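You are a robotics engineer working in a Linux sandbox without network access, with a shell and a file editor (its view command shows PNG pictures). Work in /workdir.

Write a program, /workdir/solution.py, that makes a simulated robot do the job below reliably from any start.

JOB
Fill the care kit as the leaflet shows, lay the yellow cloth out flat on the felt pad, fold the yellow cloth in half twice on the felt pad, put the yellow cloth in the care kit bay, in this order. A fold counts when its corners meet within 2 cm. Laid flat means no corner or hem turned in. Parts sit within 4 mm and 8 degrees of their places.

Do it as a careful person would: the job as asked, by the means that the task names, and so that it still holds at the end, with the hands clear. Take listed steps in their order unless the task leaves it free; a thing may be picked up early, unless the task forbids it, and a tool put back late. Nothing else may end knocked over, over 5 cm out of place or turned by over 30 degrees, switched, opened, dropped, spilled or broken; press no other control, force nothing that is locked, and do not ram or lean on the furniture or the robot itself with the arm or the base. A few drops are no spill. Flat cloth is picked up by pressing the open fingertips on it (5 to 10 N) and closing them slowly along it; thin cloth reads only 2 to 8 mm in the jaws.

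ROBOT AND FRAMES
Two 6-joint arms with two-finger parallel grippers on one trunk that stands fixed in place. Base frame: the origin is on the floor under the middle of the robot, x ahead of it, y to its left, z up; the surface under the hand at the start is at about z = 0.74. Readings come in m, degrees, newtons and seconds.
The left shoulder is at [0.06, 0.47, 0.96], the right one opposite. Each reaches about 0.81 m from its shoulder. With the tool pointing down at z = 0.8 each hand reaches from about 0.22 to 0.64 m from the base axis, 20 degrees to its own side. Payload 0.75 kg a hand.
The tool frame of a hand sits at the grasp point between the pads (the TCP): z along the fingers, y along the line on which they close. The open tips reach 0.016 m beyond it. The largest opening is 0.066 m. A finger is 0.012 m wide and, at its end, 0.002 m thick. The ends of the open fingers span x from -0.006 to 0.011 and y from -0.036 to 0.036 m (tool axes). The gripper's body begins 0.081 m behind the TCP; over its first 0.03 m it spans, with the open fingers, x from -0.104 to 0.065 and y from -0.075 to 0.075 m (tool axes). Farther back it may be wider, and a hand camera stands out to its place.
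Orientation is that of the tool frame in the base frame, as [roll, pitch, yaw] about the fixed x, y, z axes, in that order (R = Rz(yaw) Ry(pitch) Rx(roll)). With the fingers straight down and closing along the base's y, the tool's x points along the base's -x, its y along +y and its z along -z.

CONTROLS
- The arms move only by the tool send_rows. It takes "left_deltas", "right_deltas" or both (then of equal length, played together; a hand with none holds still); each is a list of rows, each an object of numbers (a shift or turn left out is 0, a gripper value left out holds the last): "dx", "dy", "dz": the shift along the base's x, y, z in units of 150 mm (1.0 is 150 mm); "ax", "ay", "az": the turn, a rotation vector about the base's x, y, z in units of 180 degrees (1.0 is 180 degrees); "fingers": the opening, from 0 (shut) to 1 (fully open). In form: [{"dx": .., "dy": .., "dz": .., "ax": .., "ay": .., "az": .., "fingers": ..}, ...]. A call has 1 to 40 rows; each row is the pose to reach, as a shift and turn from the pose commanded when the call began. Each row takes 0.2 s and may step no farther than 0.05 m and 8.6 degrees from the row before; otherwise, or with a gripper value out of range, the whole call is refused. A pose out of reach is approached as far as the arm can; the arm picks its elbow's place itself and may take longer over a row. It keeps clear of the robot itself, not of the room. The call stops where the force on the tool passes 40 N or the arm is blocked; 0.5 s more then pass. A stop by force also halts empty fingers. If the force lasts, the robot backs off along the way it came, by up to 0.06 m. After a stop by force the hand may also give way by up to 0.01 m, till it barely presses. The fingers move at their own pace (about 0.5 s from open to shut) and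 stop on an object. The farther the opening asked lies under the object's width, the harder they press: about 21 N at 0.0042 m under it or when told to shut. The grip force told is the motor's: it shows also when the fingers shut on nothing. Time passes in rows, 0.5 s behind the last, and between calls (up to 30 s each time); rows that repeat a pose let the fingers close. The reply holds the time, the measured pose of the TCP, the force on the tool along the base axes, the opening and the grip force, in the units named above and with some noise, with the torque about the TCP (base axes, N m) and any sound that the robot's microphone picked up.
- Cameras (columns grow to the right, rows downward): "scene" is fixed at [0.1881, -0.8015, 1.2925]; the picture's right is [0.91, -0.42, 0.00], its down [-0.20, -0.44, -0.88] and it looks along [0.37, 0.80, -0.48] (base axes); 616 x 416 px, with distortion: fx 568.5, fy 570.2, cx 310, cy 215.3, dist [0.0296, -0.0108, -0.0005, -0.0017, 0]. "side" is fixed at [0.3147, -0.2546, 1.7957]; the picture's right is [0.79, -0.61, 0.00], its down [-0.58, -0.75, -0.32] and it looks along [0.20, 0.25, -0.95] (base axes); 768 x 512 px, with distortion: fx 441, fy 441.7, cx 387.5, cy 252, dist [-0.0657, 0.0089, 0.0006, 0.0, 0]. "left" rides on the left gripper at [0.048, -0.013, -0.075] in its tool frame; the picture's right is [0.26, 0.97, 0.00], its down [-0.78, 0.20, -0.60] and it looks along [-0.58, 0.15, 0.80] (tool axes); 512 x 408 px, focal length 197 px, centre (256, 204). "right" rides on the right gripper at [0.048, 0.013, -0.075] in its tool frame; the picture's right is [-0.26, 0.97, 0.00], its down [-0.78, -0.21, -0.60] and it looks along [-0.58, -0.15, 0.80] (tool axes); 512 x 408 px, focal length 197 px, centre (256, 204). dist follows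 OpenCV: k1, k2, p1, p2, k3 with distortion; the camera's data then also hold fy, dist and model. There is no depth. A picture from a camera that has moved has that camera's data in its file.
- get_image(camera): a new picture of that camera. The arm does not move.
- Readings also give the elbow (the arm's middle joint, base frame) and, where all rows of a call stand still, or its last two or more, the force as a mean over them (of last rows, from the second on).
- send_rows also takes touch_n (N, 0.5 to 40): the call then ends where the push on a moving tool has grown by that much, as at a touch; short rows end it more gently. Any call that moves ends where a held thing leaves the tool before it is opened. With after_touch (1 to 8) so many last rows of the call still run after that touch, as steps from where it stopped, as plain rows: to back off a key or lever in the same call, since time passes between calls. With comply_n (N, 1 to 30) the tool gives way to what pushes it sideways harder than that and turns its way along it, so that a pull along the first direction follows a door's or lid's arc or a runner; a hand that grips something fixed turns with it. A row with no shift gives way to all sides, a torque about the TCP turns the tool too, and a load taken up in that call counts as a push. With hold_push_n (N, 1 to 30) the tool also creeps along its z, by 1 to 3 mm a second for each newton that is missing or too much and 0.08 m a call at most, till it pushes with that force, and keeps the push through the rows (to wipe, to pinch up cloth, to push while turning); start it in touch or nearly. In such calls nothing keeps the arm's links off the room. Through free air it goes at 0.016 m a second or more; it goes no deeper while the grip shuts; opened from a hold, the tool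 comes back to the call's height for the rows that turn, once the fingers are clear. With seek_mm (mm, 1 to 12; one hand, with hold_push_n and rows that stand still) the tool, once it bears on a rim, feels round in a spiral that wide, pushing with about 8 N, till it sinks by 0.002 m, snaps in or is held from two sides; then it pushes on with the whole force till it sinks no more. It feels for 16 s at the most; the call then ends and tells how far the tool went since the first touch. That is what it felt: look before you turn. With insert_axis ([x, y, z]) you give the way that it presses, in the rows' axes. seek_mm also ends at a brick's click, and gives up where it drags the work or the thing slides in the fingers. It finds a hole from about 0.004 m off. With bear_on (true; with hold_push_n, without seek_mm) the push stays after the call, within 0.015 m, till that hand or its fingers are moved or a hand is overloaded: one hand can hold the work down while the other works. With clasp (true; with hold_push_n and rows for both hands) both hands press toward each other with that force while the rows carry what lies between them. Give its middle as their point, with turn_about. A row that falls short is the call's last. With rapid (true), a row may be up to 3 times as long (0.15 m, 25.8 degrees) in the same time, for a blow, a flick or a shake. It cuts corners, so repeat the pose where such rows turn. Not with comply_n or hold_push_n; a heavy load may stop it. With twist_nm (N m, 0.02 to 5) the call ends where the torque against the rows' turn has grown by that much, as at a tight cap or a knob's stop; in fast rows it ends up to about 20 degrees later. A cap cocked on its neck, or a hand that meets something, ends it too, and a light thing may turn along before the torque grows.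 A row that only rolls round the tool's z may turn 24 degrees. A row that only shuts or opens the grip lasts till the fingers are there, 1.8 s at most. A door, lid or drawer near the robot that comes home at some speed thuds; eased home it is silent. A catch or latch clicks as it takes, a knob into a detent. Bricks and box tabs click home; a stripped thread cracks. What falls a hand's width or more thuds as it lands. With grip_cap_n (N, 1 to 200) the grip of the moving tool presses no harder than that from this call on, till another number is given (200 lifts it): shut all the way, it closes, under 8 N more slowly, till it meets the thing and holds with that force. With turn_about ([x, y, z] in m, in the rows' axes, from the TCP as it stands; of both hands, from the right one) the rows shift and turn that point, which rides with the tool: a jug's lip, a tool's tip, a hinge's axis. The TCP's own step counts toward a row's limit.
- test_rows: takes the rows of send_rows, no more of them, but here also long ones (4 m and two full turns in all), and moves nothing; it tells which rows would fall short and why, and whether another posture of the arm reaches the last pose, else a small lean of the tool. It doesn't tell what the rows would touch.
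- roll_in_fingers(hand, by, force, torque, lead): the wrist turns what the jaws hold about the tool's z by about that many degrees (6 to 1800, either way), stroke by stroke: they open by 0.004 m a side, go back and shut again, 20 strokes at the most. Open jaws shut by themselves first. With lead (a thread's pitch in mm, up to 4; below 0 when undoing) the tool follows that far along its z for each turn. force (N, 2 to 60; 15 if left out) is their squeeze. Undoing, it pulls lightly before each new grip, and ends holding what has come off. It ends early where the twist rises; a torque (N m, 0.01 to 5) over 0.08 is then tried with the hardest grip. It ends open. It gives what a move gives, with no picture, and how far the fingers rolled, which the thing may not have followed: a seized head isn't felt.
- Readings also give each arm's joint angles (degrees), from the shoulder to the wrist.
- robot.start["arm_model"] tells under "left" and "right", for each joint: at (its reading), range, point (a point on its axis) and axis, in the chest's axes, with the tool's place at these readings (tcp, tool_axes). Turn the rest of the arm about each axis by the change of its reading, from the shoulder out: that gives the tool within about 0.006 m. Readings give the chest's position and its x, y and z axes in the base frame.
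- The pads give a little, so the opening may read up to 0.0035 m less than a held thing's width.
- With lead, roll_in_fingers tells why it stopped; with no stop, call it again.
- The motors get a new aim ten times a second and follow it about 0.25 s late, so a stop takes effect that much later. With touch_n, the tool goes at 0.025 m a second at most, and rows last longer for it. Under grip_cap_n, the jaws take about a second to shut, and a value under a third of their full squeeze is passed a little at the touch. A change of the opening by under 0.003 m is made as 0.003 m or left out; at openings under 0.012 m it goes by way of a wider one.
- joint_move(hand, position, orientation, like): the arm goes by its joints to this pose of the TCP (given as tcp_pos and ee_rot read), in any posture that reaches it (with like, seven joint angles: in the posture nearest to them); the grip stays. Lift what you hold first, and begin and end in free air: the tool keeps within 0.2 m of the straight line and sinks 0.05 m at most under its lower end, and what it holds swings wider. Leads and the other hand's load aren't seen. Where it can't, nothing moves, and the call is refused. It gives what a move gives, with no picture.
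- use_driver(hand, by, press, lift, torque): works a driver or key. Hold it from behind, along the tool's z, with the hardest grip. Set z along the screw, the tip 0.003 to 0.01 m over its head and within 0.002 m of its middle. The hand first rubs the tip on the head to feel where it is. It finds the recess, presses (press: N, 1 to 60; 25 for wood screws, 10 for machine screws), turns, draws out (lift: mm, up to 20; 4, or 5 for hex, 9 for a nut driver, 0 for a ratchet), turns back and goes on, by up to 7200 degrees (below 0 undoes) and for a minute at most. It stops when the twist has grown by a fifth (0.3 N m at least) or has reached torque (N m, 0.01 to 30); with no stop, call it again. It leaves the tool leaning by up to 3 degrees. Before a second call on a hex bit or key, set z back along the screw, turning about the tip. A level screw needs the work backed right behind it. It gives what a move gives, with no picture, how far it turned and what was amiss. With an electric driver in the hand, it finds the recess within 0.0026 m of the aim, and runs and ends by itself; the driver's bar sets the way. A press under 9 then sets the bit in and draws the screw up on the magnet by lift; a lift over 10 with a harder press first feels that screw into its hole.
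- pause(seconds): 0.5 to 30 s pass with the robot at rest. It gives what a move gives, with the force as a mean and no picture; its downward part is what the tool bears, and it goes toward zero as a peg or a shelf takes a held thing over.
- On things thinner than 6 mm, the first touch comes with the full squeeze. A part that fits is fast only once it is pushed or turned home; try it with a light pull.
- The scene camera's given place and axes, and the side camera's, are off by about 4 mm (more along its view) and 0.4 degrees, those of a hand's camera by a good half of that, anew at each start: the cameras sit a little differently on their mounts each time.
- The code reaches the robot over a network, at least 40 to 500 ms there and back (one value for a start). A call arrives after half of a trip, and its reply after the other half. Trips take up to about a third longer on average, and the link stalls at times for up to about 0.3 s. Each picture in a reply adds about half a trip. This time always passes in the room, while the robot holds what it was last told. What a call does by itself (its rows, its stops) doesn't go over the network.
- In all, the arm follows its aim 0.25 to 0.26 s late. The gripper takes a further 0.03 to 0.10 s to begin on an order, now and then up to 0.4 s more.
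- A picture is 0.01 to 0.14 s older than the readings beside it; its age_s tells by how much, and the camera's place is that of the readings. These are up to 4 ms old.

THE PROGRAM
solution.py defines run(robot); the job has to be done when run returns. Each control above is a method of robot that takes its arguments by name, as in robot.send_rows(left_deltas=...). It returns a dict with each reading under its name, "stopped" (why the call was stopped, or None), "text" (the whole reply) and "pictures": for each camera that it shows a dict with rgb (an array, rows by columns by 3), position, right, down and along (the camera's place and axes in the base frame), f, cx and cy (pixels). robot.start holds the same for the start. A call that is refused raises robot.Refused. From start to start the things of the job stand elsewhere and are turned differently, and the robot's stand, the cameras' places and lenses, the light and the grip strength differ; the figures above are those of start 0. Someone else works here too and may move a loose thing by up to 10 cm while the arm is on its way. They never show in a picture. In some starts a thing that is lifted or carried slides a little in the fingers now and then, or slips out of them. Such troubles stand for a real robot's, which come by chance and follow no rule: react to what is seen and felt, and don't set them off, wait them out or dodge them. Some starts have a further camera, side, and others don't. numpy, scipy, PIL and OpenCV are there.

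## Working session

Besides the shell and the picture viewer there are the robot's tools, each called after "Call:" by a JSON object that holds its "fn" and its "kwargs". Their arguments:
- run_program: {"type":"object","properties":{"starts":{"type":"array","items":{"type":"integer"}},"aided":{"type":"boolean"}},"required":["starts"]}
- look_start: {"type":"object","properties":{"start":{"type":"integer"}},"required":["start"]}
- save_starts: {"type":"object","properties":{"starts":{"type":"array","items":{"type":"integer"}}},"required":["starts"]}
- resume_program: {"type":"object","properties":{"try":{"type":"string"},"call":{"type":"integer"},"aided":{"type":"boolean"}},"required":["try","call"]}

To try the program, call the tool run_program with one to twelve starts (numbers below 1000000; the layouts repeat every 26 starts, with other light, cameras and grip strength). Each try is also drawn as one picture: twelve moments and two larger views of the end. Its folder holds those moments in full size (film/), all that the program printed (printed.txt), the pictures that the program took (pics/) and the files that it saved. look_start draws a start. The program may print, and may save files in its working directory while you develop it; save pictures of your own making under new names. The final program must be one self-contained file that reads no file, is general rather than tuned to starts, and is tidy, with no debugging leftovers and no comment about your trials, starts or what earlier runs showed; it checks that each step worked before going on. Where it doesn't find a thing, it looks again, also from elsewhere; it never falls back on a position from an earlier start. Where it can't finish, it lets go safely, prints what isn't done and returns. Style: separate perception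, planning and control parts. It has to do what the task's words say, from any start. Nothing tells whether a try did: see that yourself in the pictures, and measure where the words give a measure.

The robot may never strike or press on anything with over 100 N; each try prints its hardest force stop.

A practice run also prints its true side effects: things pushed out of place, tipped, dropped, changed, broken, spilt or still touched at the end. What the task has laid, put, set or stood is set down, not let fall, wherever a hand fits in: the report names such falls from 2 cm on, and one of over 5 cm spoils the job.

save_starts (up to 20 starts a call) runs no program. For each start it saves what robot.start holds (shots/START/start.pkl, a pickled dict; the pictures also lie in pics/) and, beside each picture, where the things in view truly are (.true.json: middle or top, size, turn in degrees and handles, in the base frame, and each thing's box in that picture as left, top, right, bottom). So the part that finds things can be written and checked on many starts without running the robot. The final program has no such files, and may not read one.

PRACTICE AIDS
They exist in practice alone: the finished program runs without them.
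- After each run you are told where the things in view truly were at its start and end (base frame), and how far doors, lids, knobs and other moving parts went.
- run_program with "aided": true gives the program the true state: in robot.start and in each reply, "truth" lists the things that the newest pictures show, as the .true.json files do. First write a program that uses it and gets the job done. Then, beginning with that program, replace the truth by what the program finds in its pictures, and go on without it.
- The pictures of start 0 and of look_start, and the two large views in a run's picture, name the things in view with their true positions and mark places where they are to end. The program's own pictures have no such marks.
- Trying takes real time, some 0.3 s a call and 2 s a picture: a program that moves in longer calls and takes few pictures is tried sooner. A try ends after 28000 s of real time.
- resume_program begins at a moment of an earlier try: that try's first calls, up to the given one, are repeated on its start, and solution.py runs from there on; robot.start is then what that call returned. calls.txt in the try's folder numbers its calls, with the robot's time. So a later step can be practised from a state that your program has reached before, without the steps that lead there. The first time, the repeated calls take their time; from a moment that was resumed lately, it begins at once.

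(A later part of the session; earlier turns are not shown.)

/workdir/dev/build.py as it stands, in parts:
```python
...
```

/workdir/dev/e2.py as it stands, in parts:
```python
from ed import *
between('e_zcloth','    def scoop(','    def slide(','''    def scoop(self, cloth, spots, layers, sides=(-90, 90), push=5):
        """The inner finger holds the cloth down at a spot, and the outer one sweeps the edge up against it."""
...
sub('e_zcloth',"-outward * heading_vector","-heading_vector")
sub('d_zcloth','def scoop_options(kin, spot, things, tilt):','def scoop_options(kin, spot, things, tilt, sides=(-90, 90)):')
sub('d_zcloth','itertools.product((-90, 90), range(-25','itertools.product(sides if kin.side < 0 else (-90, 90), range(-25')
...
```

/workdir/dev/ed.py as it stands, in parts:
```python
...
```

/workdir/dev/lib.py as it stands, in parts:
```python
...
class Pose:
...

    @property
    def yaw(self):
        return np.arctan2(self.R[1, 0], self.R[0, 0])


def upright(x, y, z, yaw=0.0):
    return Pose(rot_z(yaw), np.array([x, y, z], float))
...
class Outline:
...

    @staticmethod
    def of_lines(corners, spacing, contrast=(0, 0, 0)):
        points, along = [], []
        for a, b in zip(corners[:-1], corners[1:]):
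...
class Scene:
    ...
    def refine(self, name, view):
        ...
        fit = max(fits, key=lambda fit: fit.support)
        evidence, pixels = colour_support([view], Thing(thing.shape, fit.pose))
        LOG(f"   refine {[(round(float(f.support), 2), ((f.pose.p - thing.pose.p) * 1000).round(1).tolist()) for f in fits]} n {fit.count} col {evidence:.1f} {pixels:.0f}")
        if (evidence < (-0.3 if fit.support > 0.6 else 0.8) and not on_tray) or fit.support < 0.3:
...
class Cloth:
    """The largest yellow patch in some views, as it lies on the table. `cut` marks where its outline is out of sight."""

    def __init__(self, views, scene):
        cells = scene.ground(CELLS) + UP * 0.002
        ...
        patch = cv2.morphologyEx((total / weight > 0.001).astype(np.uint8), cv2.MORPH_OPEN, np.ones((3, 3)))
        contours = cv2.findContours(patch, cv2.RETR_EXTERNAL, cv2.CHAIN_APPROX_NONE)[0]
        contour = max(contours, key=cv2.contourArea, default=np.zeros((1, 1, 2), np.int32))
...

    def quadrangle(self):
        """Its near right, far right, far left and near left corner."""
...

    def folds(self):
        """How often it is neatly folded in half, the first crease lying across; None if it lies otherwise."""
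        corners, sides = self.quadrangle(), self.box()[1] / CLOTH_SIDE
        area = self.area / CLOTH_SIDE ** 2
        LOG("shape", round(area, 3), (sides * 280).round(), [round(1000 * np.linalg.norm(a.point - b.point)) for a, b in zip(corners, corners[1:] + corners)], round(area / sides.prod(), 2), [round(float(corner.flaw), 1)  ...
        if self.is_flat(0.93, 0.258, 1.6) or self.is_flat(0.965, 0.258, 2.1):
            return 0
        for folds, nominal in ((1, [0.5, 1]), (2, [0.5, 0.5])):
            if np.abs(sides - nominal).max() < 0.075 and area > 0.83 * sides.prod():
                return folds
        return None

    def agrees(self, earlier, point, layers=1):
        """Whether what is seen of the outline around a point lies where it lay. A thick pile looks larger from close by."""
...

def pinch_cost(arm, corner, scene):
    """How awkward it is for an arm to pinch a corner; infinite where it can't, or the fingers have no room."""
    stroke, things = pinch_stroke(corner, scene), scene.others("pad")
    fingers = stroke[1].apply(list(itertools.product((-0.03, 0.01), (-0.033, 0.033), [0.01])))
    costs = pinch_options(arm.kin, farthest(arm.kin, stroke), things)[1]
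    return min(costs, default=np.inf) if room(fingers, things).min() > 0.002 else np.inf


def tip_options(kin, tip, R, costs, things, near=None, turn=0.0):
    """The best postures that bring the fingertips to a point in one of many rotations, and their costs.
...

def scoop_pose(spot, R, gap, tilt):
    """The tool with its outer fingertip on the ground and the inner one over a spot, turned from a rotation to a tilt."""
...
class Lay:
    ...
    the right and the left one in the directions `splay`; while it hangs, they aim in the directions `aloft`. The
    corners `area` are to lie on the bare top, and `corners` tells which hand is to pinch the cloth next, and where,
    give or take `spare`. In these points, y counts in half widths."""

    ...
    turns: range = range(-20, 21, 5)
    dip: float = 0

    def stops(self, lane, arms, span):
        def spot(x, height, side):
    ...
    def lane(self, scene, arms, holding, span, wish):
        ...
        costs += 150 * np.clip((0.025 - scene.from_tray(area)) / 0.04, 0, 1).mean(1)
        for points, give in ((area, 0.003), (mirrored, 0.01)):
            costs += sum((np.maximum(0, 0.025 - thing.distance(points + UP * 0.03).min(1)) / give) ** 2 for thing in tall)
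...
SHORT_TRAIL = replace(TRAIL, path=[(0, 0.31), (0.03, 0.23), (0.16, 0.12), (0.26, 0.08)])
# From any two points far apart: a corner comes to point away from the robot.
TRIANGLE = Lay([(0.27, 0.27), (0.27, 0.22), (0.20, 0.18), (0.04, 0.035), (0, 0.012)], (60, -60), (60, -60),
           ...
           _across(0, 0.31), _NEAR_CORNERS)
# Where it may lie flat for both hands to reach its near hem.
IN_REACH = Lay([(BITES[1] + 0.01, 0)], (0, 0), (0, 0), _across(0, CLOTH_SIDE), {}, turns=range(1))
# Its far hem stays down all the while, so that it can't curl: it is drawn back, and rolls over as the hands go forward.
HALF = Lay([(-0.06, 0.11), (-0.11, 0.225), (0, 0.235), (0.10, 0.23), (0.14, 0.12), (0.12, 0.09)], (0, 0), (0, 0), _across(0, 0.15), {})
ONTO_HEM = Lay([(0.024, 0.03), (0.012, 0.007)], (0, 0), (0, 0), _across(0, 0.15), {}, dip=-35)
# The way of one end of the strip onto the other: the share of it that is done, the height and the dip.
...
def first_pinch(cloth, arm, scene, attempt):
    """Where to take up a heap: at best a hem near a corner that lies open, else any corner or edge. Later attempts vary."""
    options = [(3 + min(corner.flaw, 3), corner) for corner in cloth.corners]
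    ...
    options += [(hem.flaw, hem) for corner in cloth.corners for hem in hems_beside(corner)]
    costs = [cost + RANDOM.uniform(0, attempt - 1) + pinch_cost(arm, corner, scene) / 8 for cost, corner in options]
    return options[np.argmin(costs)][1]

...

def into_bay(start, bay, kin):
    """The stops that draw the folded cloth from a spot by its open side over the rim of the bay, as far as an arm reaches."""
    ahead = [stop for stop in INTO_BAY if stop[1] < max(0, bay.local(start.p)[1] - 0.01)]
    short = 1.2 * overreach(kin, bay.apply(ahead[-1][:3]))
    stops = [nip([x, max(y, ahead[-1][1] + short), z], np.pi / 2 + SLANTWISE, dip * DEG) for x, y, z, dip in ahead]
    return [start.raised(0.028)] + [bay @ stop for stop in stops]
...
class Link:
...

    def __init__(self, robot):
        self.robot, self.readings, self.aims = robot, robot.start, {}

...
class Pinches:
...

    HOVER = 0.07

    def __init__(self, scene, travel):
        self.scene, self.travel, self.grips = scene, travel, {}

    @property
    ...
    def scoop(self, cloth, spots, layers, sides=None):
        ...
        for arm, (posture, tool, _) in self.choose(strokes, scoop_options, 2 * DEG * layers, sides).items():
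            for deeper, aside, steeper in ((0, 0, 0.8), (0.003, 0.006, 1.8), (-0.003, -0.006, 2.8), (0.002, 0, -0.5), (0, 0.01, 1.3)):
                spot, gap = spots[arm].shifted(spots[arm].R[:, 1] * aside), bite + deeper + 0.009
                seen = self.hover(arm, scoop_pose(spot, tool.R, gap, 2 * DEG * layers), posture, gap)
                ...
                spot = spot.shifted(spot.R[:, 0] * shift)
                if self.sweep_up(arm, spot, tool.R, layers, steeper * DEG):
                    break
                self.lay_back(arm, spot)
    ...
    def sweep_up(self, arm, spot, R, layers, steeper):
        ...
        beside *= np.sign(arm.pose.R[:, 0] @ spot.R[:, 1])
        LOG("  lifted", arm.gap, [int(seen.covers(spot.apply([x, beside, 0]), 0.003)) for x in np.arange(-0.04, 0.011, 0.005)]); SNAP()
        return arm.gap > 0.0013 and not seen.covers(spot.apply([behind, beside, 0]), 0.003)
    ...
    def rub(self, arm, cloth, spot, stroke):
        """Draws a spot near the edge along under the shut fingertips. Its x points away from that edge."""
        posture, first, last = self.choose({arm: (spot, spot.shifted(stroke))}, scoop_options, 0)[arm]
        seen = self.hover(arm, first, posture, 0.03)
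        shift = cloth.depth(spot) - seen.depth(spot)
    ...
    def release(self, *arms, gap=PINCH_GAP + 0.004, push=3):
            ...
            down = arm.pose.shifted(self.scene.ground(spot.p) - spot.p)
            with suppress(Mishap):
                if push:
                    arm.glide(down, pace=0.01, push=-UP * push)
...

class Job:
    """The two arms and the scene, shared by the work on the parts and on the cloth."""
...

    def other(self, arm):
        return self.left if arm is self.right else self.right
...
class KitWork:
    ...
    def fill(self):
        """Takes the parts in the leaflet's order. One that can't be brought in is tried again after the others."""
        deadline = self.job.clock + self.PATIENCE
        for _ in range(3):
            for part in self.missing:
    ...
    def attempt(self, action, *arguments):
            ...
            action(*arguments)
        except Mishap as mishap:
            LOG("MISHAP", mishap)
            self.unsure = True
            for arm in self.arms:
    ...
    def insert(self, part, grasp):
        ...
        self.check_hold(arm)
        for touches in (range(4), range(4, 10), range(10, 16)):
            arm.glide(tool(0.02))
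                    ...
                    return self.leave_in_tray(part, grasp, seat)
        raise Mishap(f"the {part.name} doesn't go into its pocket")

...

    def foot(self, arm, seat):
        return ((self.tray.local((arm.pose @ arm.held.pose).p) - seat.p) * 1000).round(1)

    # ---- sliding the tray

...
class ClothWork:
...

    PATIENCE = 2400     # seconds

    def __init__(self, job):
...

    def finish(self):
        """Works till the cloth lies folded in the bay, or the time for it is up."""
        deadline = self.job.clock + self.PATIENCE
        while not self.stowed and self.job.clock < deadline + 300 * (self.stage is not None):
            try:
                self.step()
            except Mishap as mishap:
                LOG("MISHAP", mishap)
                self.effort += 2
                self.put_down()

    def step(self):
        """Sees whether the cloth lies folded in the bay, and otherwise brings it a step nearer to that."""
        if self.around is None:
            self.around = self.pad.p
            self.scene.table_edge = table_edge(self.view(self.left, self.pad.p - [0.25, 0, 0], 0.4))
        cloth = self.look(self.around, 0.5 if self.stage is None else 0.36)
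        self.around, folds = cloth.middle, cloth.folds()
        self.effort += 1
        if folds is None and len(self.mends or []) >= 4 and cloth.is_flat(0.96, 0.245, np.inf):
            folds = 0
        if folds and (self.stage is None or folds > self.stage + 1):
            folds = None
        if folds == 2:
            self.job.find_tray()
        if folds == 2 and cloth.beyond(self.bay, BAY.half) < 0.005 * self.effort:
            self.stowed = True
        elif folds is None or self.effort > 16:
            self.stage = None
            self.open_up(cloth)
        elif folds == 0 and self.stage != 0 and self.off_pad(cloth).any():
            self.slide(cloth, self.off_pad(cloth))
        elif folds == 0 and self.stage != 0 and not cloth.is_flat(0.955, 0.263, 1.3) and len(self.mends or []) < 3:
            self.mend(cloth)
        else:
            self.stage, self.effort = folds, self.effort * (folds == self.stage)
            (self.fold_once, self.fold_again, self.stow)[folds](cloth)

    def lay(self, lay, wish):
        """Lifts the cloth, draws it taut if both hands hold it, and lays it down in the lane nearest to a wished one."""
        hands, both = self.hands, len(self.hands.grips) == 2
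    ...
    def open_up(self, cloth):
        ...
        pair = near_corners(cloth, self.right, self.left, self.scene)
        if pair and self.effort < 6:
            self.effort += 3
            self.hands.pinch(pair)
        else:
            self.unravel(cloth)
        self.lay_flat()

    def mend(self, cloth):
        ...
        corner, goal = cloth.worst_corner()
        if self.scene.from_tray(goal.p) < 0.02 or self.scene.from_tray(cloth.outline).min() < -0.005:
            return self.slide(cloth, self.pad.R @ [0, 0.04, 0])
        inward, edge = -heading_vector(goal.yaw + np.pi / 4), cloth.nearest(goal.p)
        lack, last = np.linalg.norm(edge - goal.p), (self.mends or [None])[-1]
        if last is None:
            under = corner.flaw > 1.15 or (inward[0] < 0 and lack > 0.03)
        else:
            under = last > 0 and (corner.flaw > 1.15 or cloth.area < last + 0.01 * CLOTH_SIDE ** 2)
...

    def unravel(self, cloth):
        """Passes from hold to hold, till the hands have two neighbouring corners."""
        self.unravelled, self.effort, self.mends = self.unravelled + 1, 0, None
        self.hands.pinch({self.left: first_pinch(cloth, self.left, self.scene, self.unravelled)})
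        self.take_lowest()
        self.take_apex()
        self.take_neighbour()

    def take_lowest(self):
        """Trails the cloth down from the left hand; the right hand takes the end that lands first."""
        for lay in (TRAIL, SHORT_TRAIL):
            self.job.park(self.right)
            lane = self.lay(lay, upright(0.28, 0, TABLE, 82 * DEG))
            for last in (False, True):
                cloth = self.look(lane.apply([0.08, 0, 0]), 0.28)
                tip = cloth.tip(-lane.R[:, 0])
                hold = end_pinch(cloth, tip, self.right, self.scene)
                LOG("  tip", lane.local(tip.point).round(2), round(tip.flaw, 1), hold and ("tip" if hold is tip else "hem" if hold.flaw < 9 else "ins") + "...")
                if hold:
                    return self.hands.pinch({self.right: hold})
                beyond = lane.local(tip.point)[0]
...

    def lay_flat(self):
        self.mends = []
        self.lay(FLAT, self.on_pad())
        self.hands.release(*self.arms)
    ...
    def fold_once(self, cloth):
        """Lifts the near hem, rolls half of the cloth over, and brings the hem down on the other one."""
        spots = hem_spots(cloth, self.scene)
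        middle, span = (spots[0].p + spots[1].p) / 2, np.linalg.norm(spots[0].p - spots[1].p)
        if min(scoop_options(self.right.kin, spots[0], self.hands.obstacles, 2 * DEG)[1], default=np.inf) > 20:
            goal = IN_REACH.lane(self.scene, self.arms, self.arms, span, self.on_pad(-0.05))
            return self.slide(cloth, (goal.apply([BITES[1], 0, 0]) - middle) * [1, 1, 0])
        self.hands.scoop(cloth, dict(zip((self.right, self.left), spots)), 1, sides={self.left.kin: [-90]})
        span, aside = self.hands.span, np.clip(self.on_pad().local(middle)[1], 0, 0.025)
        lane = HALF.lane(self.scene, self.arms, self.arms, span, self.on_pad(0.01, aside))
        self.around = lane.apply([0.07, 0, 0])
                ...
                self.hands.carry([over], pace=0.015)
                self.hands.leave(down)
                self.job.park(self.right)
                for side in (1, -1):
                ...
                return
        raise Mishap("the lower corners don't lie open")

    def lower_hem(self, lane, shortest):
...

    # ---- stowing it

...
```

```bash
cd /workdir/dev; cp -r src src_b150; cat > e.py <<'E'
from ed import *
# ---- sight
sub('c_sight','''as it lies on the table. `cut` marks where its outline is out of sight."""

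    def __init__(self, views, scene):''','''as it lies on the table, or its part around a point.

    `cut` marks where its outline is out of sight."""

    def __init__(self, views, scene, around=None):''')
sub('c_sight','''        contours = cv2.findContours(patch,''','''        if around is not None:
            patch[np.linalg.norm(CELLS - around, axis=-1) > 0.14] = 0
        contours = cv2.findContours(patch,''')
sub('c_sight','''    def quadrangle(self):''','''    @property
    def fill(self):
        """The share of its box that it covers. Layers that are askew, or drawn apart, lessen it."""
        return self.area / self.box()[1].prod()

    def quadrangle(self):''')
between('c_sight','    def folds(self):','    def agrees(','''    def folds(self):
        """How often it seems to be folded in half, the first crease lying across; None if it lies otherwise."""
        if self.is_flat(0.93, 0.258, 1.6) or self.is_flat(0.965, 0.258, 2.1):
            return 0
        for folds, nominal in ((1, [0.5, 1]), (2, [0.5, 0.5])):
            if np.abs(self.box()[1] / CLOTH_SIDE - nominal).max() < 0.085 and self.fill > 0.78:
                return folds
        return None

''')
# ---- planning
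sub('d_zcloth','''def scoop_pose(''','''def least_cost(options):
    return min(options[1], default=np.inf)


def scoop_pose(''')
sub('d_zcloth','''    costs = pinch_options(arm.kin, farthest(arm.kin, stroke), things)[1]
    return min(costs, default=np.inf) if room(fingers, things).min() > 0.002 else np.inf''','''    return least_cost(pinch_options(arm.kin, farthest(arm.kin, stroke), things)) if room(fingers, things).min() > 0.002 else np.inf''')
sub('d_zcloth','''are to lie on the bare top, and `corners` tells which hand is to pinch the cloth next, and where,
    give or take `spare`. In these points, y counts in half widths."""''','''are to lie on the bare top, all of it `off_tray` if that is given, and `corners` tells which hand is to
    pinch the cloth next, and where, give or take `spare`. In these points, y counts in half widths."""''')
sub('d_zcloth','''    dip: float = 0
''','''    dip: float = 0
    off_tray: float = -np.inf
''')
sub('d_zcloth','''        for points, give in ((area, 0.003)''','''        costs += (np.maximum(0, self.off_tray - scene.from_tray(area).min(1)) / 0.008) ** 2
        for points, give in ((area, 0.003)''')
sub('d_zcloth','''# From any two points far apart''','''# From any one point in the right hand, to where the left one reaches it.
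FETCH = replace(TRAIL, path=[(-0.07, 0.42), (-0.04, 0.36), (0.14, 0.18), (0.26, 0.02)], corners={"left": (0.15, 0)})
# From any two points far apart''')
sub('d_zcloth','''# Where it may lie flat''','''# The same from a hem that has been scooped up.
FLAT_BY_HEM = replace(FLAT, splay=(0, 0), aloft=(0, 0))
# Where it may lie flat''')
sub('d_zcloth','{}, turns=range(1))','{}, turns=range(1), off_tray=0.01)')
sub('d_zcloth','(0.14, 0.12), (0.12, 0.09)], (0, 0), (0, 0), _across(0, 0.15), {})','(0.14, 0.12), (0.12, 0.09)], (0, 0), (0, 0),\n           _across(0, 0.15), {}, off_tray=0.02)')
sub('d_zcloth','''else any corner or edge. Later attempts vary."""''','''else any corner or edge; None if out of reach.

    Later attempts vary."""''')
sub('d_zcloth','''    costs = [cost + RANDOM.uniform(0, attempt - 1) + pinch_cost(arm, corner, scene) / 8 for cost, corner in options]
    return options[np.argmin(costs)][1]''','''    options = [(cost + RANDOM.uniform(0, attempt - 1) + awkward / 8, corner)
               for cost, corner in options if (awkward := pinch_cost(arm, corner, scene)) < 30]
    return min(options, key=lambda option: option[0], default=(np.inf, None))[1]''')
sub('d_zcloth','''def into_bay(start, bay, kin):''','''def short_of_bay(bay, kin):
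    """By how much an arm falls short of drawing the folded cloth all the way into the bay."""
    return 1.2 * overreach(kin, bay.apply(INTO_BAY[-1][:3]))


def into_bay(start, bay, kin):''')
sub('d_zcloth','''    short = 1.2 * overreach(kin, bay.apply(ahead[-1][:3]))
    stops = [nip([x, max(y, ahead[-1][1] + short), z],''','''    last = ahead[-1][1] + short_of_bay(bay, kin)
    stops = [nip([x, max(y, last), z],''')
# ---- control
sub('e_zcloth','''    @staticmethod
    def press(arm, tool, push):
''','''    def press(self, arm, tool, push):
        """Sets the fingertips down, unless something stands under or between them."""
        between = tool.apply(TIPS + np.outer(np.linspace(-0.5, 0.5, 9), [0, arm.gap, 0])) + UP * 0.01
        if room(between, self.obstacles).min() < 0.003:
            raise Mishap("there is no room for the fingers")
''')
sub('e_zcloth','''            for deeper, aside, steeper in ((0, 0, 0.8), (0.003, 0.006, 1.8), (-0.003, -0.006, 2.8), (0.002, 0, -0.5), (0, 0.01, 1.3)):
''','''            for attempt, (deeper, aside, steeper) in enumerate(self.SCOOPS):
''')
sub('e_zcloth','''                if self.sweep_up(arm, spot, tool.R, layers, steeper * DEG):
''','''                thinnest = self.FOUR_LAYERS if layers == 4 and attempt < 2 else 0
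                if self.sweep_up(arm, spot, tool.R, layers, steeper * DEG) and arm.gap > thinnest:
''')
sub('e_zcloth','''    HOVER = 0.07
''','''    HOVER = 0.07
    FOUR_LAYERS = 0.0039    # what the jaws read at least with all four layers in them
    # The tries at scooping up an edge: how much deeper, how far aside, and by how many degrees steeper.
    SCOOPS = (0, 0, 0.8), (0.003, 0.006, 1.8), (-0.003, -0.006, 2.8), (0.002, 0, -0.5), (0, 0.01, 1.3)
''')
sub('e_zcloth','''        posture, first, last = self.choose({arm: (spot, spot.shifted(stroke))}, scoop_options, 0)[arm]
''','''        strokes = {arm: (spot, spot.shifted(stroke))}
        try:
            posture, first, last = self.choose(strokes, scoop_options, 0)[arm]
        except Mishap:
            posture, first, last = self.choose(strokes, pinch_options)[arm]
''')
# ---- job
sub('f_job','''    def __init__(self, robot):
        self.link = Link(robot)''','''    PATIENCE = 7200     # seconds

    def __init__(self, robot):
        self.link = Link(robot)''')
sub('f_job','''    def other(self, arm):''','''    @property
    def time_left(self):
        return self.PATIENCE - self.clock

    def other(self, arm):''')
sub('f_job','''        deadline = self.job.clock + self.PATIENCE
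''','''        deadline = self.job.clock + min(self.PATIENCE, self.job.time_left)
''')
sub('f_job','''        except Mishap as mishap:
            LOG("MISHAP", mishap)
            self.unsure''','''        except SETBACKS:
            self.unsure''')
sub('f_job','''class Job:''','''SETBACKS = (Mishap, ValueError, IndexError)     # the last two come from views in which no sense is found


class Job:''')
between('f_job','        for touches in (range(4)','''        raise Mishap(f"the {part.name} doesn't go''','''        entered = False
        for touch in range(16):
            if entered or touch in (0, 4, 10):
                arm.glide(tool(0.02))
                self.check_hold(arm)
            aside = 0.0008 * np.sqrt(touch) * heading_vector(2.4 * touch)
            arm.glide(tool(0.004, aside), pace=0.01)
            arm.settle(tool(0.003, aside), arm.held.pose.p)
            arm.glide(tool(-0.005, aside), pace=0.004)
            if entered := sunk() > 0.002:
                arm.glide(tool(-depth - 0.0005), pace=0.004)
            if sunk() > max(0.006, depth - 0.0045 - 0.0002 * touch) or arm.lost:
                return self.leave_in_tray(part, grasp, seat)
''')
between('f_job','    def foot(self','    # ---- sliding the tray','')
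# ---- cloth
sub('g_cloth','''    PATIENCE = 2400     # seconds
''','''    ROUND = 600     # the seconds that it takes to lay it out and fold it anew
''')
between('g_cloth','    def finish(self):','    def lay(self','''    def finish(self):
        """Works till the cloth lies folded in the bay, or the time is up, or nothing succeeds any more."""
        setbacks = 0
        while not self.stowed and self.job.time_left > 0 and setbacks < 20:
            try:
                self.step()
                setbacks = 0
            except SETBACKS:
                setbacks, self.effort = setbacks + 1, self.effort + 2
                self.put_down()

    def in_bay(self, cloth):
        return cloth.beyond(self.bay, BAY.half) < 0.005 * self.effort

    def folds_in(self, cloth):
        """In how many folds it lies, if these were made one by one and are neat; None if it has to be laid out.

        The standard sinks as the attempts add up, and when there is no time for another one."""
        folds = cloth.folds()
        if folds is None and len(self.mends or []) >= 4 and cloth.is_flat(0.96, 0.245, np.inf):
            return 0
        if not folds:
            return folds
        if self.stage is None or folds > self.stage + 1:
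            return None
        if folds == 2:
            self.job.find_tray()
        standard = np.interp(self.unravelled, [6, 16], [0.943, 0.89]) if self.job.time_left > self.ROUND else 0.83
        return folds if cloth.fill > standard or (folds == self.stage and not self.in_bay(cloth)) else None

    def step(self):
        """Sees whether the cloth lies folded in the bay, and otherwise brings it a step nearer to that."""
        if self.around is None:
            self.around = self.pad.p
            self.scene.table_edge = table_edge(self.view(self.left, self.pad.p - [0.25, 0, 0], 0.4))
        cloth = self.look(self.around, 0.5 if self.stage is None else 0.36)
        self.around, self.effort = cloth.middle, self.effort + 1
        folds = self.folds_in(cloth)
        if folds == 2 and self.in_bay(cloth):
            self.stowed = True
        elif folds is None or self.effort > 16:
            self.stage = None
            self.open_up(cloth)
        elif folds == 0 and self.stage != 0 and self.off_pad(cloth).any():
            self.slide(cloth, self.off_pad(cloth))
        elif folds == 0 and self.stage != 0 and not cloth.is_flat(0.955, 0.263, 1.3) and len(self.mends or []) < 3:
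            self.mend(cloth)
        else:
            self.stage, self.effort = folds, self.effort * (folds == self.stage)
            (self.fold_once, self.fold_again, self.stow)[folds](cloth)

''')
sub('g_cloth','''        with suppress(Mishap):
            for arm in [arm for arm in self.arms if hands.grips''','''        with suppress(*SETBACKS):
            for arm in [arm for arm in self.arms if hands.grips''')
sub('g_cloth','''        if pair and self.effort < 6:
            self.effort += 3
            self.hands.pinch(pair)
        else:
            self.unravel(cloth)
        self.lay_flat()
''','''        if not pair or self.effort >= 6:
            return self.unravel(cloth)
        self.effort += 3
        self.hands.pinch(pair)
        self.lay_flat()
''')
sub('g_cloth','''        lack, last = np''','''        if least_cost(pinch_options(self.left.kin, nip(goal.p, bearing(inward)), self.hands.obstacles)) > 30:
            return self.slide(cloth, unit((self.left.kin.shoulder - goal.p) * [1, 1, 0]) * 0.04)
        lack, last = np''')
between('g_cloth','    def unravel(self','    def take_lowest','''    def unravel(self, cloth):
        """Passes from hold to hold, till two neighbouring corners are held to lay it flat by.

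        The right hand fetches a cloth that the left one doesn't reach."""
        self.unravelled, self.effort, self.mends = self.unravelled + 1, 0, None
        if hold := first_pinch(cloth, self.left, self.scene, self.unravelled):
            self.hands.pinch({self.left: hold})
            self.take_lowest()
            self.take_apex()
            self.take_neighbour()
            self.lay_flat()
        elif hold := first_pinch(cloth, self.right, self.scene, self.unravelled):
            self.job.park(self.left)
            self.hands.pinch({self.right: hold})
            self.lay(FETCH, self.ACROSS)
            self.hands.release(self.right, push=0)
        else:
            raise Mishap("the cloth is out of reach")

''')
sub('g_cloth','self.lay(lay, upright(0.28, 0, TABLE, 82 * DEG))','self.lay(lay, self.ACROSS)')
sub('g_cloth','''to lay it out and fold it anew
''','''to lay it out and fold it anew
    ACROSS = upright(0.28, 0, TABLE, 82 * DEG)      # a lane across the table that both hands reach
''')
sub('g_cloth','''    def lay_flat(self):
        self.mends = []
        self.lay(FLAT, self.on_pad())''','''    def lay_flat(self, lay=FLAT):
        self.mends = []
        self.lay(lay, self.on_pad())''')
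sub('g_cloth','''and brings the hem down on the other one."""''','''and brings the hem down on the other one.

        If that one doesn't lie open, the cloth is laid flat again."""''')
sub('g_cloth','min(scoop_options(self.right.kin, spots[0], self.hands.obstacles, 2 * DEG)[1], default=np.inf) > 20','least_cost(scoop_options(self.right.kin, spots[0], self.hands.obstacles, 2 * DEG)) > 20')
sub('g_cloth','''sides={self.left.kin: [-90]})
''','''sides={self.left.kin: [-90]})
        self.stage = self.mends = None
''')
sub('g_cloth','''                self.hands.leave(down)
''','''                self.stage = 0
                self.hands.leave(down)
''')
sub('g_cloth','''        raise Mishap("the lower corners don't lie open")
''','''        self.lay_flat(FLAT_BY_HEM)
''')
sub('g_cloth','''            cloth = Cloth([view], self.scene)
            corner = cloth.corner_near(lane.apply([0, side * CLOTH_SIDE / 2, 0]), 0.06)
''','''            place = lane.apply([0, side * CLOTH_SIDE / 2, 0])
            cloth = Cloth([view], self.scene, around=place)
            corner = cloth.corner_near(place, 0.06)
''')
sub('g_cloth','''and smooths it out."""
        start, stops, end = arch(cloth, self.scene)
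        self.hands.scoop(cloth, {self.left: start}, 2)
        self.around = (cloth.middle + end.p) / 2
        self.hands.carry([{self.left: stop} for stop in stops])
''','''and smooths it out.

        A strip that lies beside the pad is first drawn onto it by that end."""
        start, stops, end = arch(cloth, self.scene)
        aside = self.off_pad(cloth) @ self.pad.R[:, 1]
        self.hands.scoop(cloth, {self.left: start}, 2)
        if aside > 0.035 and self.effort < 3:
            self.hands.carry([{self.left: start.shifted(start.R @ [-aside, 0, 0.015])}], pace=0.012)
            return self.hands.release(self.left, gap=BITES[2] + 0.004)
        self.around, self.stage = (cloth.middle + end.p) / 2, None
        self.hands.carry([{self.left: stop} for stop in stops])
        self.stage = 1
''')
between('g_cloth','        cost = min(scoop_options(self.right.kin, start','        stops = into_bay','''        cost = least_cost(scoop_options(self.right.kin, start, self.hands.obstacles, 8 * DEG))
        begun = self.bay.local(start.p)[1] < BAY.half[1]
        too_far = short_of_bay(self.bay, self.left.kin) > (0 if begun else 0.045)
        arm = self.right if too_far and cost < max(16 - 4 * self.effort, 3) else self.left
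''')
sub('h_run','except Mishap as mishap:','except SETBACKS as mishap:')
E
PYTHONPATH=. python e.py && python build.py
cat > strip.py <<'E'
"""lib.py without its hooks -> final.py"""
import ast,re
src=open('lib.py').read().replace('; SNAP()','').replace('SNAP(); PIC(arm)','SNAP()')
H={'LOG','SHOW','TRUE','REL','SNAP','PEEK','PIC'}
def hook(n):
    if isinstance(n,ast.FunctionDef): return n.name in H
    if isinstance(n,ast.Expr):
        v=n.value.body if isinstance(n.value,ast.IfExp) else n.value
        return isinstance(v,ast.Call) and getattr(v.func,'id','') in H
    if isinstance(n,ast.If): return not n.orelse and all(map(hook,n.body))
    return False
drop=set()
for n in ast.walk(ast.parse(src)):
    if hook(n): drop|=set(range(n.lineno,n.end_lineno+1))
out=''.join(l for i,l in enumerate(src.splitlines(True),1) if i not in drop)
out=re.sub(r'\n{4,}','\n\n\n',out)
out='''"""Fills the care kit, lays the yellow cloth flat, folds it twice and puts it in the bay.

The file has five parts: geometry and the models of the things; perception, which calibrates the arms and finds the
things in the hands' pictures; planning; control; and the job, which looks, takes one step, and checks it.
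"""

'''+out
open('final.py','w').write(out)
E
python strip.py; python -c "import final"; python names.py final.py; python -m pyflakes final.py 2>&1 | head; grep -n "LOG\|SNAP\|PEEK\|\.count\b" final.py; wc -l final.py; grep -h "  floor" ../runs/150*/log.txt | tr -d '[]' | awk '{print int($NF)}' | sort -n | uniq -c | tr '\n' ';'
```

```text
unused: ['__matmul__']
unknown attrs: ['Refused', 'get_image', 'start']
python3.13: No module named pyflakes
3148 final.py
      1 -1;     69 0;     15 1;      3 2;      3 3;      3 4;      1 5;      3 6;
```

```bash
cd /workdir/dev; cat > locals.py <<'E'
import ast,sys
for f in ast.walk(ast.parse(open(sys.argv[1]).read())):
    if isinstance(f,ast.FunctionDef):
        st={n.id for n in ast.walk(f) if isinstance(n,ast.Name) and isinstance(n.ctx,ast.Store)}|{a.arg for a in f.args.args}|{n.name for n in ast.walk(f) if isinstance(n,ast.ExceptHandler) and n.name}
        ld={n.id for n in ast.walk(f) if isinstance(n,ast.Name) and isinstance(n.ctx,ast.Load)}
        if st-ld-{'_','self'}: print(f.lineno,f.name,st-ld-{'_','self'})
E
python locals.py final.py; grep -n "count" final.py | cut -c1-150; grep -n "^class Fit" -A12 final.py; awk 'length>150' final.py | wc -l
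cat > t_new.py <<'E'
exec(open('t_low.py').read().split('for run,ns')[0].replace('from lib','from final'))
import final
class FA:
    def __init__(s,a): s.kin,s.hand=a.kin,a.hand
J=Job(types.SimpleNamespace(start=common.load(0))); L,R=J.arms
def course(h,stops,start):
    prev=start; out=[]
    for stop in stops:
        c,p=side_by_side({a:carry_options(a.kin,sp,h[a],s.others('pad'),prev[a],1,1) for a,sp in stop.items()}); out.append(round(float(c),1))
        if p is None: break
        prev=p
    return out
for n in (0,1,3,6,9,10,13,14,23):
    s=stub(common.truth(n)); s.table_edge=.19; J.scene=s; W=ClothWork(J); ob=s.others('pad')
    half=HALF.lane(s,J.arms,J.arms,.222,W.on_pad(.01,0)); d=W.on_pad(.01,0).local(half.p)[:2]
    reach=IN_REACH.lane(s,J.arms,J.arms,.222,W.on_pad(-.05))
    far=W.on_pad().apply([.277,-.139,0])
    print(n,'half',(d*1000).round(),round((half.yaw)/DEG),'inreach',reach.p[:2].round(2),'mend',round(least_cost(pinch_options(L.kin,nip(far,135*DEG),ob)),1),round(least_cost(scoop_options(L.kin,nip(far,135*DEG),ob,0)),1),'short',round(short_of_bay(W.bay,L.kin),3))
    # fetch from the bay
    k=Corner.straight(s.ground(W.bay.apply([-.03,.02,0])),heading_vector(.5)); spot=pinch_spot(k,s)
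    q,c=pinch_options(R.kin,spot,ob); q=q[np.argmin(c)]; g={R:spot.R.T@R.kin.forward(q).R}
    lane=FETCH.lane(s,J.arms,g,0,W.ACROSS); print('   fetch',round(pinch_cost(R,k,s),1),round(pinch_cost(L,k,s),1),lane.p[:2].round(2),round(lane.yaw/DEG),course(g,FETCH.stops(lane,g,0),{R:q}),end=' ')
    tool=R.kin.forward(q); print('room',room(tool.apply(TIPS+np.outer(np.linspace(-.5,.5,9),[0,.042,0]))+UP*.01,ob).min().round(4),end=' ')
    sp={a:reach@nip([.021,y,0],0) for a,y in ((R,-.111),(L,.111))}
    c,p=side_by_side({a:scoop_options(a.kin,x,ob,2*DEG,{L.kin:[-90]}) for a,x in sp.items()})
    if p:
        g={a:sp[a].R.T@a.kin.forward(p[a]).R for a in sp}; lane=FLAT_BY_HEM.lane(s,J.arms,g,.222,W.on_pad())
        print('half',course(g,HALF.stops(half,g,.222),p),'byhem',course(g,FLAT_BY_HEM.stops(lane,g,.222),p))
    else: print('no scoop')
E
python t_new.py
```

```text
1115 refine {'pixels'}
240:    from above; where it is zero, any change of colour counts."""
253:            count = max(1, round(np.linalg.norm(b - a) / spacing))
254:            points += [a + (b - a) * (i + 1) / (count + 1) for i in range(count)]
255:            along += [unit(b - a)] * count
303:            count = max(1, round(np.linalg.norm(b - a) / spacing))
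304:            for i, j in itertools.product(range(count), range(layers)):
306:                points.append(a + (b - a) * (i + 0.5) / count + UP * height)
307:                faces.append(np.cross(b - a, UP) / count * (self.top - self.bottom) / layers)
309:        counts = np.maximum(2, np.round(sides / spacing)).astype(int)
310:        for cell in itertools.product(*map(range, counts)):
311:            place = ((np.array(cell) + 0.5) / counts - 0.5) * sides
314:                faces += [UP * np.prod(sides / counts), -UP * np.prod(sides / counts)]
479:# One finger in the tool's frame, y counted from its inner face, as two convex pieces.
489:# The rest of the gripper, as boxes from corner to corner: rail, camera, counterweight and motor.
587:        """The lack of blue relative to the brightness, which counts only up to that of a glare."""
660:    """For many poses: the mean evidence in each view, summed. A view that shows little counts for less."""
670:def climb(score, pose, basis, rounds=10, count=200):
675:        draws = RANDOM.multivariate_normal(mean, spread, count)
678:        best = draws[np.argsort(-scores * (1 - 0.002 * np.sign(scores) * (draws ** 2).sum(1)))[:count // 8]]
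728:    count: int
768:    return climb(score, pose, basis, rounds=12, count=320)
1495:def free_spots(arms, part, things, count=4):
1501:    for _ in range(count):
1698:    A turn about the vertical counts `firm` times as much as a lean."""
1731:    count = int(max(max(np.linalg.norm(step[3:]) / pace, np.linalg.norm(step[:3]) / (6 * DEG)) for step in steps.values())) + 1
1734:        poses = [ends[arm][0].nudged(step * share) for share in np.arange(1, count + 1) / count]
1764:    pinch the cloth next, and where, give or take `spare`. In these points, y counts in half widths."""
2061:            count = int(max(np.linalg.norm(step[3:]) / pace, np.linalg.norm(step[:3]) / (6 * DEG))) + 1
2062:            for share in np.arange(1, count + 1) / count:
2120:        count = int((np.linalg.norm(steps.reshape(-1, 2, 3), axis=2) / [7.5 * DEG, 0.044]).max()) + 1
2121:        for done in range(1, count + 1):
2122:            yield [aim.nudged(step * done / count) for aim, step in zip(last, steps)], gap
723:class Fit:
724-    pose: Pose
725-    step: np.ndarray          # in units of the basis
726-    doubt: np.ndarray         # its covariance
727-    support: float            # the share of the visible outline that lies on edges
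728-    count: int
729-
730-
731-def fit_edges(view, outline, pose, basis, step=None, noise=1.0):
732-    """Nudges a pose within about `basis` till its outline lies on the picture's nearest edges."""
733-    size = basis.shape[1]
734-    step = np.zeros(size) if step is None else step
735-    if len(outline.points) < 5:
1
(0.175, 0.185) (0.15, 0.096) (-0.054, 0.0) (0.088, 0.088) 0.026
0 half [0. 0.] 0 inreach [0.34 0.2 ] mend inf inf short 0.013
   fetch inf inf [ 0.28 -0.06] 82 [6.3, 2.4, 2.7, 14.5] room -0.01 half [0.4, 0.5, 0.5, 1.5, 1.6, 1.6] byhem [8.2, 6.0, 2.1, 1.1, 0.3]
1 half [0. 0.] 0 inreach [0.34 0.15] mend inf inf short 0.055
   fetch inf inf [ 0.28 -0.06] 82 [6.6, 2.6, 2.7, 14.5] room -0.01 half [0.3, 0.4, 0.4, 0.9, 0.9, 0.9] byhem [5.6, 4.0, 1.8, 1.1, 0.4]
3 half [ -70. -120.] 20 inreach [0.28 0.3 ] mend 2.7 16.1 short 0.0
   fetch inf inf [ 0.28 -0.06] 82 [7.6, 2.3, 4.9, 37.1] room -0.01 half [1.3, 0.8, 0.7, 2.1, 3.8, 3.5] byhem [6.5, 4.5, 1.5, 1.1, 0.5]
6 half [0. 0.] 0 inreach [0.34 0.15] mend inf inf short 0.091
   fetch inf inf [ 0.28 -0.06] 82 [6.7, 2.6, 2.7, 14.5] room -0.01 half [0.3, 0.4, 0.4, 0.9, 0.9, 0.9] byhem [5.6, 4.0, 1.8, 1.1, 0.4]
9 half [ 10. -80.] -5 inreach [0.28 0.3 ] mend 2.7 17.4 short 0.0
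   fetch inf inf [ 0.24 -0.1 ] 77 [7.4, 3.1, 4.2, 21.4] room -0.01 half [0.5, 0.6, 0.6, 1.8, 3.3, 2.9] byhem [6.4, 4.4, 1.3, 1.1, 0.3]
10 half [0. 0.] 0 inreach [0.34 0.25] mend 4.3 inf short 0.0
   fetch inf inf [ 0.24 -0.05] 72 [7.5, 3.4, 3.5, 17.7] room -0.01 half [0.4, 0.4, 0.7, 1.9, 2.9, 2.5] byhem [7.1, 5.1, 1.6, 1.0, 0.3]
13 half [0. 0.] 0 inreach [0.39 0.2 ] mend inf inf short 0.069
   fetch inf inf [ 0.28 -0.06] 82 [6.6, 2.5, 2.8, 15.7] room -0.01 half [0.3, 0.4, 0.7, 2.0, 2.9, 2.8] byhem [8.9, 7.0, 2.2, 0.8, 0.3]
14 half [0. 0.] 0 inreach [0.34 0.25] mend 4.3 inf short 0.0
   fetch inf inf [ 0.24 -0.05] 72 [7.6, 3.4, 3.9, 19.1] room -0.01 half [0.4, 0.4, 0.7, 1.9, 2.9, 2.5] byhem [7.1, 5.1, 1.6, 1.0, 0.3]
23 half [0. 0.] 0 inreach [0.34 0.15] mend inf inf short 0.139
   fetch inf inf [ 0.28 -0.06] 82 [6.9, 2.6, 2.7, 14.5] room -0.01 half [0.3, 0.4, 0.4, 0.9, 0.9, 0.9] byhem [5.6, 4.0, 1.8, 1.1, 0.4]
```

```bash
cd /workdir/dev; grep -n "Fit(" src/*.py | cut -c1-200; grep -n "fit.count\|\.count\b" src/*.py | grep -v LOG | cut -c1-160; cat > e.py <<'E'
from ed import *
sub('d_zcloth','''def pinch_cost(''','''def finger_room(points, scene):
    """How far points just over the ground are from the things; in the bay, from its walls."""
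    inside = (BAY.half - np.abs(scene.things["tray"].pose.local(points)[..., :2] - BAY.centre)).min(-1)
    return np.where(inside > 0, inside, room(points, scene.others("pad"))).min()


def pinch_cost(''')
between('d_zcloth','    stroke, things = pinch_stroke','def tip_options','''    stroke = pinch_stroke(corner, scene)
    if finger_room(stroke[1].apply(list(itertools.product((-0.03, 0.01), (-0.033, 0.033), [0.01]))), scene) < 0.002:
        return np.inf
    return least_cost(pinch_options(arm.kin, farthest(arm.kin, stroke), scene.others("pad")))


''')
sub('e_zcloth','room(between, self.obstacles).min() < 0.003','finger_room(between, self.scene) < 0.003')
between('g_cloth','        if self.scene.from_tray(goal.p) < 0.02','        lack, last = np','''        inward, edge = -heading_vector(goal.yaw + np.pi / 4), cloth.nearest(goal.p)
        if (self.scene.from_tray(goal.p) < 0.02 or self.scene.from_tray(cloth.outline).min() < -0.005
                or least_cost(pinch_options(self.left.kin, nip(goal.p, bearing(inward)), self.hands.obstacles)) > 30):
            return self.slide(cloth, self.pad.R @ [-0.01, 0.04, 0])
''')
sub('c_perception','''        evidence, pixels = colour_support([view], Thing(thing.shape, fit.pose))
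        LOG(f"   refine {[(round(float(f.support), 2), ((f.pose.p - thing.pose.p) * 1000).round(1).tolist()) for f in fits]} n {fit.count} col {evidence:.1f} {pixels:.0f}")''','''        evidence, _ = colour_support([view], Thing(thing.shape, fit.pose))''')
E
PYTHONPATH=. python e.py && python build.py && python strip.py && sed -i 's/room(tool.apply(TIPS+np.outer(np.linspace(-.5,.5,9),\[0,.042,0\]))+UP\*.01,ob).min()/finger_room(tool.apply(TIPS+np.outer(np.linspace(-.5,.5,9),[0,.042,0]))+UP*.01,s)/; s/(0,1,3,6,9,10,13,14,23)/(0,6,23)/' t_new.py && python t_new.py | cut -c1-120; awk 'length>150' final.py
```

```text
src/c_perception.py:238:        return Fit(pose, np.zeros(size), np.eye(size), 0.0, 0)
src/c_perception.py:255:    return Fit(pose.nudged(basis @ step), step, doubt, hits.mean(), hits.sum())
(0.175, 0.185) (0.15, 0.096) (-0.054, 0.0) (0.088, 0.088) 0.026
0 half [0. 0.] 0 inreach [0.34 0.2 ] mend inf inf short 0.013
   fetch 0.0 10.6 [ 0.28 -0.06] 82 [6.3, 2.4, 2.7, 14.5] room 0.0383 half [0.4, 0.5, 0.5, 1.5, 1.6, 1.6] byhem [8.2, 6.0
6 half [0. 0.] 0 inreach [0.34 0.15] mend inf inf short 0.091
   fetch 0.0 inf [ 0.28 -0.06] 82 [6.7, 2.6, 2.7, 14.5] room 0.039 half [0.3, 0.4, 0.4, 0.9, 0.9, 0.9] byhem [5.6, 4.0, 
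23 half [0. 0.] 0 inreach [0.34 0.15] mend inf inf short 0.139
   fetch 0.0 inf [ 0.28 -0.06] 82 [6.9, 2.6, 2.7, 14.5] room 0.0394 half [0.3, 0.4, 0.4, 0.9, 0.9, 0.9] byhem [5.6, 4.0,
        backs = [{arm: spot.shifted(UP * rise - arm.pose.R[:, 2] * back) for arm, spot in self.now().items()} for back, rise in ((0.03, 0), (0.03, 0.05))]
```

```bash
cd /workdir/dev; cat > e.py <<'E'
from ed import *
sub('c_perception','np.eye(size), 0.0, 0)','np.eye(size), 0.0)')
sub('c_perception','hits.mean(), hits.sum())','hits.mean())')
sub('c_perception','''on edges
    count: int
''','''on edges
''')
sub('e_zcloth','''back) for arm, spot in self.now().items()} for back''','''back) for arm, spot in self.now().items()}
                 for back''')
sub('g_cloth','''            try:
                self.step()
                setbacks = 0
            except SETBACKS:
                setbacks, self.effort = setbacks + 1, self.effort + 2
                self.put_down()
''','''            try:
                if setbacks:
                    self.put_down()
                self.step()
                setbacks = 0
            except SETBACKS:
                setbacks, self.effort = setbacks + 1, self.effort + 2
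        if setbacks:
            self.put_down()
''')
E
PYTHONPATH=. python e.py && python build.py && python strip.py && python names.py final.py && python locals.py final.py
cat > shim.txt <<'E'


# ---- practice only: a log, and a limit on the real time
import time, traceback
T0, CAP, STATE = time.time(), 4080, {}
LOGF = open('log.txt', 'w', buffering=1)
def LOG(*w): print(*w, file=LOGF)
class TimeUp(BaseException): pass
Job.time_left = property(lambda s: min(s.PATIENCE - s.clock, (CAP - (time.time() - T0)) / 1.7))
def tap(cls, name, before=None, after=None):
    f = getattr(cls, name)
    def g(s, *a, **k):
        try: before and before(s, *a, **k)
        except Exception as e: LOG('tap', name, repr(e))
        try: r = f(s, *a, **k)
        except (ValueError, IndexError): LOG('ERROR', traceback.format_exc()[-400:]); raise
        try: after and after(s, r, *a, **k)
        except Exception as e: LOG('tap', name, repr(e))
        return r
    setattr(cls, name, g)
def _call(s, control, **k):
    if time.time() - T0 > CAP + 170: raise TimeUp()
tap(Link, 'call', _call, lambda s, r, *a, **k: (STATE.update(t=s.readings['clock']), r and LOG('  STOPPED', r[:75])))
tap(Link, 'picture', lambda s, c: STATE.update(p=STATE.get('p', 0) + 1))
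def stamp(name): LOG(f"[p{STATE.get('p', 0)}] t={STATE.get('t', 0):.0f} real={time.time() - T0:.0f} {name}")
Mishap.__init__ = lambda s, *a: (Exception.__init__(s, *a), LOG('  mishap', *a))[0]
for _n in 'unravel mend lower_hem take_lowest take_apex take_neighbour lay_flat slide fold_once fold_again put_down stow'.split():
    tap(ClothWork, _n, lambda s, *a, _n=_n, **k: stamp(_n))
tap(ClothWork, 'step')
tap(KitWork, 'step', lambda s, part: stamp(part.name))
tap(KitWork, 'fill', after=lambda s, r: stamp(f'FILLED {[p.name for p in s.missing]}'))
tap(ClothWork, 'folds_in', after=lambda s, r, c: LOG('shape', r, 'stage', s.stage, round(c.area / .0784, 3), (c.box()[1] * 1000).round(), 'fill', round(c.fill, 3), [round(float(k.flaw), 1) for k in c.quadrangle()], c.middle[:2].round(3), 'beyond', round(c.beyond(s.bay, BAY.half), 3), 'tray', s.bay.p[:2].round(3)))
tap(ClothWork, 'lower_hem', after=lambda s, r, lane, *a: LOG('  hem', r and (lane.local(r.p) * 1000).round(), r and round((r.yaw - lane.yaw) / DEG, 1)))
tap(Pinches, 'sweep_up', after=lambda s, r, arm, spot, R, layers, st: LOG('  scoop', arm.hand, layers, arm.gap, r))
tap(Pinches, 'pinch', after=lambda s, r, cs, **k: LOG('  pinch', [(a.hand, round(float(c.flaw), 1), a.gap, c.point[:2].round(2).tolist()) for a, c in cs.items()]))
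tap(Pinches, 'rub', lambda s, arm, c, spot, stroke: LOG('  rub', spot.p[:2].round(3), stroke[:2].round(3)))
tap(Pinches, 'stretch', after=lambda s, r, *a: LOG('  span', round(r, 3)))
_run = run
def run(robot):
    try: _run(robot)
    except TimeUp: print('cut off by the practice time limit')
    except Exception: print(traceback.format_exc()[-600:])
    stamp('END'); print('real', round(time.time() - T0), 'sim', STATE.get('t'))
E
cat final.py shim.txt > /workdir/solution.py; mkdir -p /tmp/t && cd /tmp/t && cp /workdir/solution.py sol.py && python - <<'E'
import sol,sys,types
sys.path.insert(0,'/workdir/dev'); import common, pickle, numpy as np
D=pickle.load(open('/workdir/runs/150_start184/log.pkl','rb'))
class R:
    start=D['start']; Refused=KeyError
    def get_image(s,camera): return {'pictures':{camera:[e for e in D['log'] if e['cam']==camera][0]['pic']}}
    def __getattr__(s,n):
        def f(**k):
            R.n=getattr(R,'n',0)+1
            if R.n>12: raise sol.TimeUp()
            return dict(D['start'],stopped=None)
        return f
sol.run(R()); print(open('log.txt').read()[-600:])
E
cd /workdir/dev; sed -n '/^class ClothWork/,/def lay(self/p' final.py | tail -75 | head -30; grep -n "^class Mishap" -A8 final.py
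```

```text
unused: ['__matmul__']
unknown attrs: ['Refused', 'get_image', 'start']
cut off by the practice time limit
real 4 sim 0.0
[p6] t=0 real=4 END

        view.hide_arm(other)
        return view

    def look(self, around, distance=0.5):
        """The cloth, from as many views as it takes to see all of it."""
        views, places = [], [around, self.pad.p, self.pad.p - [0.22, 0, 0], self.bay.p]
        while places and len(views) < 5:
            place = places.pop(0)
            arm = self.right if place[1] < self.bay.p[1] + 0.07 else self.left
            arm = self.job.other(arm) if arm in self.hands.grips else arm
            views.append(self.view(arm, place, distance))
            if views[-1].registered["tray"] is False and not self.hands.grips:
                self.job.find_tray()
            cloth = Cloth(views, self.scene)
            if cloth.found and (not cloth.cut.any() or self.hands.grips or len(views) == 5):
                return cloth
            if cloth.found:
                places.insert(0, cloth.outline[cloth.cut].mean(0))
        raise Mishap("the cloth is not found")

    def finish(self):
        """Works till the cloth lies folded in the bay, or the time is up, or nothing succeeds any more."""
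        setbacks = 0
        while not self.stowed and self.job.time_left > 0 and setbacks < 20:
            try:
                if setbacks:
                    self.put_down()
                self.step()
                setbacks = 0
            except SETBACKS:
1968:class Mishap(Exception):
1969-    """A step did not work out."""
1970-
1971-
1972-class Interrupted(Mishap):
1973-    """The robot refused a motion, or ended it early."""
1974-
1975-
1976-class Link:
```

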